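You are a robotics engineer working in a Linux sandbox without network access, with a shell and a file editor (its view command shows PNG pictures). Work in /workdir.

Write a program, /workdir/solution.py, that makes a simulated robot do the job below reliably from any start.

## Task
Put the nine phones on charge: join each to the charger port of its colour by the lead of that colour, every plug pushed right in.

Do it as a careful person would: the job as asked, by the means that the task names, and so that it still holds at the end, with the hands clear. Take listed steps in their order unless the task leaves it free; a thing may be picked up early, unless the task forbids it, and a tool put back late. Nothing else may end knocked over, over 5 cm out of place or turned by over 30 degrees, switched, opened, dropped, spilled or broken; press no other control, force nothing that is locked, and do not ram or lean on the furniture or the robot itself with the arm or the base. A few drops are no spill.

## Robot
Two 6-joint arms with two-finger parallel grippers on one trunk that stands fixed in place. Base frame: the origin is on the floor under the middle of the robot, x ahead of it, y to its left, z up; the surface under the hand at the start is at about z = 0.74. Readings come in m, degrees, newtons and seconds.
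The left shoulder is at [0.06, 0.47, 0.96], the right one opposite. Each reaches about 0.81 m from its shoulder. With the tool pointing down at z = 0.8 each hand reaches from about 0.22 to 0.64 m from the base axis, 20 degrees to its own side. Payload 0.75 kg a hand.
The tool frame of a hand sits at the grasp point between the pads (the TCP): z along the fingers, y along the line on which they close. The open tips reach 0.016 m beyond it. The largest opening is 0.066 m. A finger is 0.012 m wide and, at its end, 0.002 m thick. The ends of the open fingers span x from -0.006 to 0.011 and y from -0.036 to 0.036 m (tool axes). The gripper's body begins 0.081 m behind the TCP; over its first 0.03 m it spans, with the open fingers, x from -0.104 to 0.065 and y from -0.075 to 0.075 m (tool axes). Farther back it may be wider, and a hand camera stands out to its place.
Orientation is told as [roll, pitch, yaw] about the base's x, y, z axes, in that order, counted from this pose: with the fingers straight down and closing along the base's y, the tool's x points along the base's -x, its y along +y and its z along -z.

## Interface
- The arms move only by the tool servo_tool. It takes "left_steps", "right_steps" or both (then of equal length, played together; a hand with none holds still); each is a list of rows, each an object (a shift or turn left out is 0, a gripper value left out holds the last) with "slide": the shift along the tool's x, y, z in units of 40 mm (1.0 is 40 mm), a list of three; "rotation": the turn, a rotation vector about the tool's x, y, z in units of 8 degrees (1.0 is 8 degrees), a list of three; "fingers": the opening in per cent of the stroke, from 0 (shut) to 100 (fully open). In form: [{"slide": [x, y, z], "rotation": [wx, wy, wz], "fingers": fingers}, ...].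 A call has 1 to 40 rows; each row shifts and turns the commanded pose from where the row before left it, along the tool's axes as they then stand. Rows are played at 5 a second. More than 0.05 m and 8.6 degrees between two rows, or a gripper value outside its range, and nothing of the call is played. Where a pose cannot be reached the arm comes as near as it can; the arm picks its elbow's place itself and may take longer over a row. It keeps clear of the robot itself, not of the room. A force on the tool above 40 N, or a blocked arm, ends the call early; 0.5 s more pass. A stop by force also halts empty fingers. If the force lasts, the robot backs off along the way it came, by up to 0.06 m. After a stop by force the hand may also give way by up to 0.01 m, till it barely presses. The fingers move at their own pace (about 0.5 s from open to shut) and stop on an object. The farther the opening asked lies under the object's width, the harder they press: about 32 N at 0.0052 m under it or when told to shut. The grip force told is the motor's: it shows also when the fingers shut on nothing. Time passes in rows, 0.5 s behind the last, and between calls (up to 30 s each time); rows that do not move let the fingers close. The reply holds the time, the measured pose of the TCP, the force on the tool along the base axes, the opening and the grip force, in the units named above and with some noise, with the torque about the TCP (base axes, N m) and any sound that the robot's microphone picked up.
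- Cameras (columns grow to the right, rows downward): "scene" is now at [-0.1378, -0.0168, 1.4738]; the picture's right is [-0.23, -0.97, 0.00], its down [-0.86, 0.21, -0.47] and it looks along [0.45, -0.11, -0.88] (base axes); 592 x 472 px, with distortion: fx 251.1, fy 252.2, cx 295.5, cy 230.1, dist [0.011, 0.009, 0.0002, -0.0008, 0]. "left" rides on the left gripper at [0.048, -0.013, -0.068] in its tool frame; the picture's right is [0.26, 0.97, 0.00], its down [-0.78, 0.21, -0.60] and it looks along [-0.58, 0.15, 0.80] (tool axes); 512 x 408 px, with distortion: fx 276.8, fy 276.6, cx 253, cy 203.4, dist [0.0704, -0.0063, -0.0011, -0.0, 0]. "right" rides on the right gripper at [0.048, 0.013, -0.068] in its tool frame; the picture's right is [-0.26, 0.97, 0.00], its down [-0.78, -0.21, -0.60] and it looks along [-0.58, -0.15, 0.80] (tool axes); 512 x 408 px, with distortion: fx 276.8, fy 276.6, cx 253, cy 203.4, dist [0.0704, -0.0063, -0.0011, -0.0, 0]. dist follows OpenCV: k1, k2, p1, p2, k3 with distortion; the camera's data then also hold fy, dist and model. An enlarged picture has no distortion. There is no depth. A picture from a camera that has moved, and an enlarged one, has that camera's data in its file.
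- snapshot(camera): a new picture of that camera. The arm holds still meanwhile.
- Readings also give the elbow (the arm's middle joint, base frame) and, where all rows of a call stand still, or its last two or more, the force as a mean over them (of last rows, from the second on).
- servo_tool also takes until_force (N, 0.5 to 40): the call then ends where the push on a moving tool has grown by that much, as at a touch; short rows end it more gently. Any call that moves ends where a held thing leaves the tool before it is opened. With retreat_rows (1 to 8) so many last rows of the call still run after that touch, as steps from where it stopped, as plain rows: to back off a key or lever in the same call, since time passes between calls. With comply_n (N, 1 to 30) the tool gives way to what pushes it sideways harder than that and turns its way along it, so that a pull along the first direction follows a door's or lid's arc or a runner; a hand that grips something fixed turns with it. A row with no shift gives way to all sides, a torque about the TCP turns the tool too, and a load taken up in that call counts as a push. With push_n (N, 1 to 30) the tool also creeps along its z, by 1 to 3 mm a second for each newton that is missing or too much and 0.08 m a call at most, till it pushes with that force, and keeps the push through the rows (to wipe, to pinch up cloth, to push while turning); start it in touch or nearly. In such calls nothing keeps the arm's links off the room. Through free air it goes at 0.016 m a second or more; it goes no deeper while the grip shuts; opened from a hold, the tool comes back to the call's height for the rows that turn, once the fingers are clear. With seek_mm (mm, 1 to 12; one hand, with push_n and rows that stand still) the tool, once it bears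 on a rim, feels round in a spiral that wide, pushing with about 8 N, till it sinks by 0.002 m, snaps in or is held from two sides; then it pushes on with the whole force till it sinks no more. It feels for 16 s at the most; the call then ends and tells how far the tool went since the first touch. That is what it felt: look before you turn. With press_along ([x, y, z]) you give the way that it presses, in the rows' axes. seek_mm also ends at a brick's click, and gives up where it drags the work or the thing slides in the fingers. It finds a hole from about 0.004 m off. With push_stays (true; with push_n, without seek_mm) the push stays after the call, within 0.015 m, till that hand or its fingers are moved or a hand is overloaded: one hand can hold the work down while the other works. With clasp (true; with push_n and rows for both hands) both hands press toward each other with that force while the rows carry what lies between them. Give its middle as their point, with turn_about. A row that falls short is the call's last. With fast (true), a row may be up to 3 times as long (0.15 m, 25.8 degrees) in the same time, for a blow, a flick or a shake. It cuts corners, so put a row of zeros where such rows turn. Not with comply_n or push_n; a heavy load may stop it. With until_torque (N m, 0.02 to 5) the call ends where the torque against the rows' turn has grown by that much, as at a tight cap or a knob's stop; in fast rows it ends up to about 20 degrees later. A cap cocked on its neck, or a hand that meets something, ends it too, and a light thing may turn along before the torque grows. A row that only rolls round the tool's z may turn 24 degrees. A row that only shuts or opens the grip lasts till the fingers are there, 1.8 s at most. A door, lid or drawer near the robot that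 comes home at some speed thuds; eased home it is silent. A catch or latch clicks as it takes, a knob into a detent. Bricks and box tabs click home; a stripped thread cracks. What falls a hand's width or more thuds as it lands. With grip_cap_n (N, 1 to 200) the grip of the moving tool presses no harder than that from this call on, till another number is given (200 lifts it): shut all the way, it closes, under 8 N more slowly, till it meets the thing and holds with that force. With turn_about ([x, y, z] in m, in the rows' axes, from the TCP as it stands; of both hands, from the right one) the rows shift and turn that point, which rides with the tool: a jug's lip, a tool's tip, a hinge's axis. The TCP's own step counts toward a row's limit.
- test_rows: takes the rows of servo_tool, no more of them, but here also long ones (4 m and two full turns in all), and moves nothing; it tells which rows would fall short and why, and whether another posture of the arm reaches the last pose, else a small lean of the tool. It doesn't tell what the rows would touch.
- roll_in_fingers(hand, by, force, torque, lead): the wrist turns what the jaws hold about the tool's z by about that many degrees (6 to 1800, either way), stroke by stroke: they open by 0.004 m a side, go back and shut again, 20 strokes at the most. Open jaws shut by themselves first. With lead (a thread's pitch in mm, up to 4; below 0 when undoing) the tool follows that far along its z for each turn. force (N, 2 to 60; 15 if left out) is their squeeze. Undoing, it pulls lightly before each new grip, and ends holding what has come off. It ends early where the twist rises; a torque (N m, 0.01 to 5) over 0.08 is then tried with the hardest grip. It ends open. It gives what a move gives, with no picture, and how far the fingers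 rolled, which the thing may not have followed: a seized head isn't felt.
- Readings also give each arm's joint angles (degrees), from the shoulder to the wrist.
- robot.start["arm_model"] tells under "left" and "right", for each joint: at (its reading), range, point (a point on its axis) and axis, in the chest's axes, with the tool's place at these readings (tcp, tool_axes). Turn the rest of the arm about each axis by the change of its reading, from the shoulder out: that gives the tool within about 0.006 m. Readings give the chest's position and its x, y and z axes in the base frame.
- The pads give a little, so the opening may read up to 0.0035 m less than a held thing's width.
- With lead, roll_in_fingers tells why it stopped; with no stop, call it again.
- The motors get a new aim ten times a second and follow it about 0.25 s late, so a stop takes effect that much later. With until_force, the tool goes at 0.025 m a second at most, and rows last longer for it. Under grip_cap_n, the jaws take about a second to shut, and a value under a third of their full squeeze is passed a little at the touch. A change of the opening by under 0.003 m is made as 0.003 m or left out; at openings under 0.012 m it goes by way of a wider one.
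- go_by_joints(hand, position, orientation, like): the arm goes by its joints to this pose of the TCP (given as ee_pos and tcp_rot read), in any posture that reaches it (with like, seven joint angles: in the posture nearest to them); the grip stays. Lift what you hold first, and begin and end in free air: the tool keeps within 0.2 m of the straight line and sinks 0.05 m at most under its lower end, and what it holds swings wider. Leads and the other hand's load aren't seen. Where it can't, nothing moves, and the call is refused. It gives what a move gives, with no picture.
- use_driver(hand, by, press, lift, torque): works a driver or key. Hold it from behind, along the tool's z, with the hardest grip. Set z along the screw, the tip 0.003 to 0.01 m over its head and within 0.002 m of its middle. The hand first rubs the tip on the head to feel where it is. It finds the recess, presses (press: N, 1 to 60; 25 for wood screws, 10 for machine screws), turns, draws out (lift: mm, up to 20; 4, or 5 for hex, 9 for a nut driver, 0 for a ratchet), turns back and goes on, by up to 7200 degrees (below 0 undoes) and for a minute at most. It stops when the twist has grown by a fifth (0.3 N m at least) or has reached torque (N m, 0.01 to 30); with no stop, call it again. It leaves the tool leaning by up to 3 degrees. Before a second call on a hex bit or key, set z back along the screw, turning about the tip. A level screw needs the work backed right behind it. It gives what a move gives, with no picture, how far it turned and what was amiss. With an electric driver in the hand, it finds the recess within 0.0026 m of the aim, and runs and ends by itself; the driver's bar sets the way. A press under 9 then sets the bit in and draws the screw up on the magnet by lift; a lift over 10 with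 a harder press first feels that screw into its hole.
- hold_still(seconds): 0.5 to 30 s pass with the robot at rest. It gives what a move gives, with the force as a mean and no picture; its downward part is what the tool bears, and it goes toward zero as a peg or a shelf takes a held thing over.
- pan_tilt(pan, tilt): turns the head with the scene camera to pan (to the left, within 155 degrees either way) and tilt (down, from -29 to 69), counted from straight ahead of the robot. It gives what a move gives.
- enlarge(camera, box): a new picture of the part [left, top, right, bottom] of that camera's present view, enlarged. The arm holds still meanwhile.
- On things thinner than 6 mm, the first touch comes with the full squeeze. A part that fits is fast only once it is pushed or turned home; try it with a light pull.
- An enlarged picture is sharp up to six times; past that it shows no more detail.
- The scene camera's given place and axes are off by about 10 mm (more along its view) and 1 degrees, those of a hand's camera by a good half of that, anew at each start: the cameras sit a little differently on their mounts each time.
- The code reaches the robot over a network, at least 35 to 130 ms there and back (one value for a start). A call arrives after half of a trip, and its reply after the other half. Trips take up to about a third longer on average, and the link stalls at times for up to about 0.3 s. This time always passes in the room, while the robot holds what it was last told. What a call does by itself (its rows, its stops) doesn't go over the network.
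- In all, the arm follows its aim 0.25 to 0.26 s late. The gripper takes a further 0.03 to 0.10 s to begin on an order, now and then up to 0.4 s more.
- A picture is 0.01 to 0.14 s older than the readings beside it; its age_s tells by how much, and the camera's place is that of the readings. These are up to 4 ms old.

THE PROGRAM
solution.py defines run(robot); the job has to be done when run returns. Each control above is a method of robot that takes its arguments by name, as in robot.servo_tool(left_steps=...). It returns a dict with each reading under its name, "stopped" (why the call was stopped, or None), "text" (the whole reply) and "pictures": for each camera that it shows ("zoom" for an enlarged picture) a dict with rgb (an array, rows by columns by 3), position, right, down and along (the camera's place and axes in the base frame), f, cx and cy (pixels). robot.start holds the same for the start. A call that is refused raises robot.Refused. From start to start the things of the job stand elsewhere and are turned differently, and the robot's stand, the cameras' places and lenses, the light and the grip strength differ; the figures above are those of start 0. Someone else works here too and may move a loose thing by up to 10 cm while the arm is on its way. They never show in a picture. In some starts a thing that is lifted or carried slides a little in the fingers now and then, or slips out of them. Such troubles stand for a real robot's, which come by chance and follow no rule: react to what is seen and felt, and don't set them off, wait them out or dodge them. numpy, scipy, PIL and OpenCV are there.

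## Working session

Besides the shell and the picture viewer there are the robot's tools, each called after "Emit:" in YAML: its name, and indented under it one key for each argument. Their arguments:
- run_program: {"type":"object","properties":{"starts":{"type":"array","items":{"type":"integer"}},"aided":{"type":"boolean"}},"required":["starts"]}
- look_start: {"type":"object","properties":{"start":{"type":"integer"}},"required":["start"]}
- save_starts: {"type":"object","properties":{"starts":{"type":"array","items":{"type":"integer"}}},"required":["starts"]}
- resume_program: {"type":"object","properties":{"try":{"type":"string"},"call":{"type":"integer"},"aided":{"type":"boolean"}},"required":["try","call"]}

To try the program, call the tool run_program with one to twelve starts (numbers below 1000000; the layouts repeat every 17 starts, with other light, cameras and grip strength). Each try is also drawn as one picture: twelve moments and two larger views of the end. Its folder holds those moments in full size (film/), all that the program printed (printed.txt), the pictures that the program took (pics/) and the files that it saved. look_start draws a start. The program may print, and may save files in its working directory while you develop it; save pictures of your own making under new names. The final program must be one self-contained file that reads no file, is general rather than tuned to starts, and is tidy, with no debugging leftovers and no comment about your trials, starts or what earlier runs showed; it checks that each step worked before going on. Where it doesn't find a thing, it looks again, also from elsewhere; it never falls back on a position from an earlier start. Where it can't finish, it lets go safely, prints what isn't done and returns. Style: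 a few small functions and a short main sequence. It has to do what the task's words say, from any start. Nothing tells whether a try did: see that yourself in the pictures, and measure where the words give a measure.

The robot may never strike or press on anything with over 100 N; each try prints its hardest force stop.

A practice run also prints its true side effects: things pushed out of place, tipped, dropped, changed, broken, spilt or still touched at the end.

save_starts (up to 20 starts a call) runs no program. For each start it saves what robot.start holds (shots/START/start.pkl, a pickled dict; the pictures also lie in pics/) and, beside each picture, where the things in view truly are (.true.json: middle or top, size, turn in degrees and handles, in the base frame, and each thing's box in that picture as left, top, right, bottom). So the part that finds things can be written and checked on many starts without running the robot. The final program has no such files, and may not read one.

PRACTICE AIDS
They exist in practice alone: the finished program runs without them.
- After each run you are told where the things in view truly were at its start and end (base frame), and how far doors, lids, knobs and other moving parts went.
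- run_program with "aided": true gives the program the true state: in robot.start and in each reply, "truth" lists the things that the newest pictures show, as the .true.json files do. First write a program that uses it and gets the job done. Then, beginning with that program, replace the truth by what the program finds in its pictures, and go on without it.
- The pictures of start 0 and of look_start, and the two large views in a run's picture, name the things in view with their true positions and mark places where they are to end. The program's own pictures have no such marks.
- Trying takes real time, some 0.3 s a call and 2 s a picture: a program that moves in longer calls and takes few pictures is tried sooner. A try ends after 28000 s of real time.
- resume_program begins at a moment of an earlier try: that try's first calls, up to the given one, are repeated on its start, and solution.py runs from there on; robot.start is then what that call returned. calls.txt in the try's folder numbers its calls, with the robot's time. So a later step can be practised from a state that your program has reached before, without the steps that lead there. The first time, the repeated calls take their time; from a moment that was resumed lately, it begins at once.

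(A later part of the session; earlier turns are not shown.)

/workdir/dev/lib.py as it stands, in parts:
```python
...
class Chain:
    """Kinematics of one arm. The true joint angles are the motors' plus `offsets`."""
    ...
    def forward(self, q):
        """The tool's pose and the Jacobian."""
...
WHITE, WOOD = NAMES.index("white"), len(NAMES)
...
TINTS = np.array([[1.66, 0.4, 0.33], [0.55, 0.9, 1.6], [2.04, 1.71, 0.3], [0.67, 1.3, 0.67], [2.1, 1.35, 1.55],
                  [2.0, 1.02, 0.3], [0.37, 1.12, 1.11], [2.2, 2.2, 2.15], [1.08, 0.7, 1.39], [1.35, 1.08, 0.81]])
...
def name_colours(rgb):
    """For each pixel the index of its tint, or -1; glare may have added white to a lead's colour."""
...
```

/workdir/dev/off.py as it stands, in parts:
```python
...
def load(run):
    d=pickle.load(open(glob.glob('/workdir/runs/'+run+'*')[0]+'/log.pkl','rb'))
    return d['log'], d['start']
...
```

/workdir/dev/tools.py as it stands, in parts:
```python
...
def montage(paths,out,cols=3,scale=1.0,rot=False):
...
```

```bash
cd /workdir/dev; cat > a47.py <<'E'
import sys, pickle, numpy as np
from lib import *
np.set_printoptions(precision=2,suppress=True,linewidth=200)
for run,a,b in (('036_start95',273,278),('036_start96',53,58),('036_start96',836,841),('036_start100',75,80),('036_start95',994,1000)):
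    D=pickle.load(open(f'/workdir/runs/{run}/log.pkl','rb')); R={e['call']:e['r'] for e in D['log'] if e['tag']=='reply'}
    print(run)
    for e in D['log']:
        if e['tag']=='play' and a<=e['call']<=b:
            c=Chain(D['start'],e['side']); cmd=e['path'][-1]
            print(e['call'],len(e['path']),'dq',np.degrees(e['q']-e['q0']),'cmd-q',np.degrees(cmd-e['q']),'pos',c.forward(e['q'])[0][:3,3]*1e3,R[e['call']][e['side']+'_contact_force'])
E
python a47.py; cat ../runs/036_start*/log.txt ../runs/030_start*/log.txt | grep "at grip" | python -c "
import sys,re,numpy as np
A=np.array([[float(x) for x in re.findall(r'-?\d+\.\d*',l.split('at grip')[1])] for l in sys.stdin]); np.set_printoptions(precision=1,suppress=True)
f=-A[:,0]*.866+A[:,2]*.5; up=-A[:,0]*.5-A[:,2]*.866
print(len(A)); 
for n,v in (('fwd',f),('side',A[:,1]),('up',up),('Fz',A[:,8])): print(n,np.percentile(v,[2,10,25,50,75,90,98]))"
```

```text
036_start95
273 5 dq [-1.34 10.95 -7.87  1.89 -5.65 -4.51] cmd-q [-0.22 -0.08 -0.69  0.3   0.21 -0.06] pos [428.3  92.6 771. ] [0.8, -0.9, 3.2]
275 1 dq [0.1  0.85 0.27 0.38 0.3  0.24] cmd-q [-0.   -0.24 -0.58 -0.45 -0.13  0.49] pos [424.5  96.  760.7] [-2.0, 1.7, 2.4]
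276 1 dq [-0.4   0.64 -1.25 -0.57 -0.26  0.42] cmd-q [-0.02 -0.28 -0.63 -0.48 -0.56  0.7 ] pos [432.5  93.6 761.6] [-3.0, 3.0, 3.3]
277 1 dq [ 0.15 -0.02  0.41 -0.58 -0.24  0.7 ] cmd-q [ 0.21 -1.64  0.19  0.09 -0.32  0.  ] pos [430.6  94.4 760.1] [5.0, -5.5, -4.1]
278 1 dq [ 0.01 -0.01  0.02 -0.02 -0.01  0.02] cmd-q [ 0.2  -1.63  0.17  0.11 -0.31 -0.02] pos [430.5  94.4 760.1] [5.6, -4.9, -3.3]
036_start96
53 5 dq [-2.41  9.06 -3.95 -3.11 -5.25  1.26] cmd-q [-0.23 -0.36 -1.37  0.46  0.   -0.64] pos [ 419.3 -111.6  767. ] [-4.7, -6.4, 3.1]
55 1 dq [-0.08  1.01 -0.61 -0.38 -0.6   0.34] cmd-q [-0.32 -0.52 -0.78 -0.51 -0.31  0.55] pos [ 420.5 -109.4  761.1] [-4.8, -5.3, 3.4]
56 1 dq [-0.66  0.39 -0.08 -0.59 -0.6   0.79] cmd-q [-0.32 -0.35 -0.34 -0.72 -0.3   0.73] pos [ 425.6 -112.3  758.6] [-2.1, -3.1, 2.5]
57 1 dq [ 0.01  0.02  0.06 -0.89 -0.39  0.7 ] cmd-q [-0.07 -1.   -0.4   0.16  0.09  0.03] pos [ 427.2 -111.4  759.1] [0.6, 0.9, -0.2]
58 1 dq [0. 0. 0. 0. 0. 0.] cmd-q [-0.07 -1.   -0.4   0.16  0.09  0.03] pos [ 427.2 -111.4  759.1] [0.1, 1.7, -0.3]
036_start96
836 5 dq [-5.79  8.13 -2.18 -0.87 -8.54 -2.68] cmd-q [-0.4  -0.24 -0.95 -0.27  0.02  0.12] pos [ 411.9 -256.3  768.6] [-4.6, -3.5, 2.8]
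838 1 dq [-0.05  1.26 -1.21  0.01  0.1   0.26] cmd-q [-0.23 -0.42 -0.69 -0.24 -0.52  0.25] pos [ 414.9 -253.5  763.4] [-4.6, -4.0, 3.1]
839 1 dq [-0.06  0.7   0.32 -0.93 -1.1   1.09] cmd-q [ 0.34 -0.42  0.32 -0.04 -0.06  0.17] pos [ 414.3 -253.8  757.6] [1.5, -0.1, 4.6]
840 1 dq [ 0.04  0.01 -0.54  0.26 -0.02  0.16] cmd-q [ 0.3  -2.02 -0.32 -0.31 -0.04  0.01] pos [ 416.6 -250.7  759.2] [1.0, 0.6, -4.8]
841 1 dq [-0.03 -0.38  0.6  -0.19 -0.14 -0.16] cmd-q [ 0.33 -1.64  0.26 -0.12  0.1   0.16] pos [ 414.9 -252.6  759.9] [5.8, 4.2, -5.5]
036_start100
75 5 dq [-5.26  5.4  -2.64  5.5  -7.5  -9.06] cmd-q [-0.3  -0.25 -0.94 -0.1   0.18 -0.03] pos [400.6  27.4 777.8] [-2.6, -3.7, 2.2]
77 1 dq [-0.12  1.01 -0.26 -0.09 -0.37  0.29] cmd-q [-0.45 -0.46 -0.21 -0.13 -0.13  0.24] pos [401.   26.1 769.2] [0.7, 0.7, 2.7]
78 1 dq [-0.34  0.28  0.66 -0.14 -0.92  0.68] cmd-q [-0.39 -0.27 -0.75 -0.1   0.31 -0.08] pos [403.1  23.2 763.1] [0.4, 1.7, 1.8]
79 1 dq [ 0.01  0.23 -0.29  0.    0.2   0.07] cmd-q [ 0.12 -0.5  -1.41 -0.1   0.11 -0.15] pos [403.2  23.2 762.2] [-4.5, -9.0, 1.6]
80 1 dq [-0.03 -0.12 -0.83  0.12  0.45 -0.02] cmd-q [ 0.15 -1.65 -0.58 -0.22 -0.33 -0.13] pos [404.9  25.8 767.7] [-3.3, -4.9, -1.7]
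036_start95
994 4 dq [ -5.48  12.21  -0.42 -23.43  -7.87  19.2 ] cmd-q [-0.22  0.05 -0.52 -1.12 -0.    0.98] pos [ 343.7 -336.6  775.7] [-4.4, -2.4, 4.0]
996 3 dq [-0.31  1.81 -0.43 -5.68  0.07  5.92] cmd-q [-0.19  0.21 -0.54 -0.1   0.21  0.27] pos [ 349.5 -334.5  770.5] [-1.9, 0.1, 3.8]
997 2 dq [-0.27  1.15 -0.05 -1.71 -0.02  2.39] cmd-q [-0.29  0.32 -0.85 -0.35  0.37  0.23] pos [ 349.5 -336.4  765.3] [-11.1, -2.5, 17.3]
998 1 dq [ 0.17  0.11 -0.05  0.01  0.27  0.34] cmd-q [-0.46  0.21 -0.8  -0.36  0.1  -0.11] pos [ 349.6 -336.2  765.3] [-10.5, -1.7, 17.6]
999 1 dq [-0. -0.  0. -0. -0.  0.] cmd-q [-0.46  0.21 -0.8  -0.36  0.1  -0.11] pos [ 349.6 -336.2  765.3] [-11.1, -2.6, 17.9]
1000 3 dq [-0.11  0.04  0.04  0.04  0.2  -0.17] cmd-q [-0.35  0.18 -0.84 -0.41 -0.1   0.06] pos [ 349.8 -337.6  765.3] [0.3, 1.2, -2.9]
223
fwd [-1.2 -0.6 -0.1  0.4  1.   1.7  3.3]
side [-2.5 -1.1 -0.5  0.2  0.9  1.9  2.9]
up [-3.7 -1.1 -0.5 -0.1  0.4  0.9  2.5]
Fz [-5.5 -4.4 -0.5  2.9  4.2  6.2  9.5]
```

```bash
cd /workdir/dev; cat sv.py; python show2.py 036_start100 720 721 722 727 728 730 743 744 cols=4 scale=0.7 gain=1.0
```

```text
"""sv.py run idx... : centre scene tiles of surveys (nearest before given calls), cropped to the station front"""
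import sys, pickle, cv2, numpy as np, glob
from tools import montage
ims=[]; opts=dict(a.split('=') for a in sys.argv[1:] if '=' in a)
for a in sys.argv[1:]:
    if '=' in a: continue
    if '_' in a:
        run=glob.glob('/workdir/runs/'+a+'*')[0]; log=pickle.load(open(run+'/log.pkl','rb'))['log']; S=[e for e in log if e['tag']=='survey']; continue
    e=min(S,key=lambda e:abs(e['call']-int(a))); im=cv2.imdecode(e['rgb'],1)
    if opts.get('full')!='1': im=im[130:540,330:910]
    im=np.clip(im*1.2,0,255).astype('u1'); cv2.putText(im,run[-7:]+' %d'%e['call'],(3,22),0,.7,(0,255,255),2); ims.append(im)
montage(ims,'/workdir/tmp/a.png',int(opts.get('cols',3)),float(opts.get('scale',1)))
```

View /workdir/tmp/a.png

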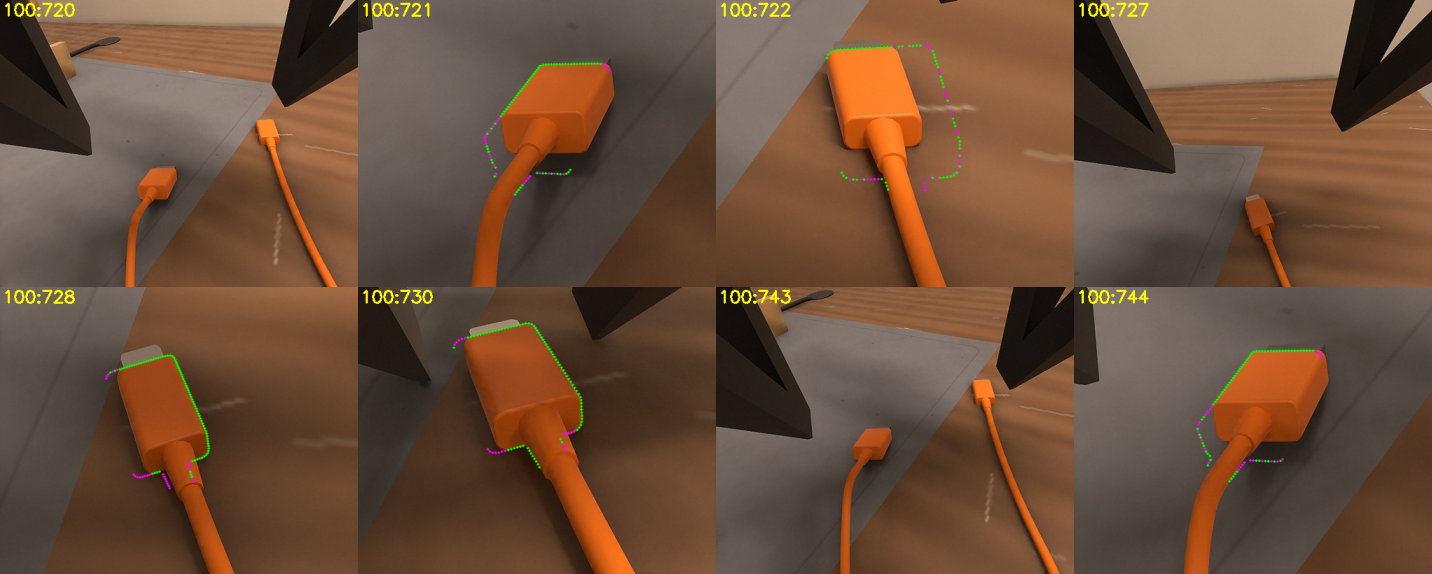

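```bash
cd /workdir/dev; cat > a48.py <<'E'
"""a48.py RUN calls: label image beside the survey"""
import sys, pickle, cv2, numpy as np
from lib import *
from tools import montage
ims=[]; o=dict(y0=900,w=340,x0=0,h=600,cols=6,scale=0.8); cache={}
for a in sorted(sys.argv[1:],key=lambda a:"=" not in a):
    if '=' in a: k,v=a.split('='); o[k]=float(v) if k=='scale' else int(v); continue
    if '_' in a: run=a; continue
    if run not in cache: cache[run]=[e for e in pickle.load(open(f'/workdir/runs/{run}/log.pkl','rb'))['log'] if e['tag']=='survey']
    e=min(cache[run],key=lambda e:abs(e['call']-int(a))); im=cv2.imdecode(e['rgb'],1)
    L=name_colours(im[:,:,::-1].astype(np.float32)/110); pal=np.vstack([TINTS*110,[[0,0,0]]]).clip(0,255); pal[WOOD]=60
    lab=pal[L][:,:,::-1].astype('u1')
    for i in (im,lab): ims.append(i[o['x0']:o['x0']+o['h'],o['y0']:o['y0']+o['w']].copy())
    w=im[100:500,1150:1220].reshape(-1,3)[:,::-1]/110; print(run,np.percentile(w,[10,50,90],axis=0).round(2).tolist())
montage(ims,'/workdir/tmp/a.png',o['cols'],o['scale'])
E
python a48.py 036_start100 94 718 035_start85 186 035_start77 124 036_start95 200 036_start96 226
```

```text
036_start100 [[1.33, 1.01, 0.72], [1.42, 1.09, 0.8], [1.5, 1.18, 0.89]]
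036_start100 [[1.32, 0.99, 0.69], [1.42, 1.09, 0.79], [1.51, 1.19, 0.89]]
035_start85 [[1.4, 1.06, 0.77], [1.49, 1.15, 0.86], [1.58, 1.25, 0.95]]
035_start77 [[1.33, 1.0, 0.72], [1.42, 1.09, 0.81], [1.5, 1.18, 0.9]]
036_start95 [[1.29, 0.98, 0.71], [1.41, 1.08, 0.81], [1.51, 1.18, 0.9]]
036_start96 [[1.35, 1.03, 0.74], [1.45, 1.12, 0.82], [1.54, 1.22, 0.92]]
```

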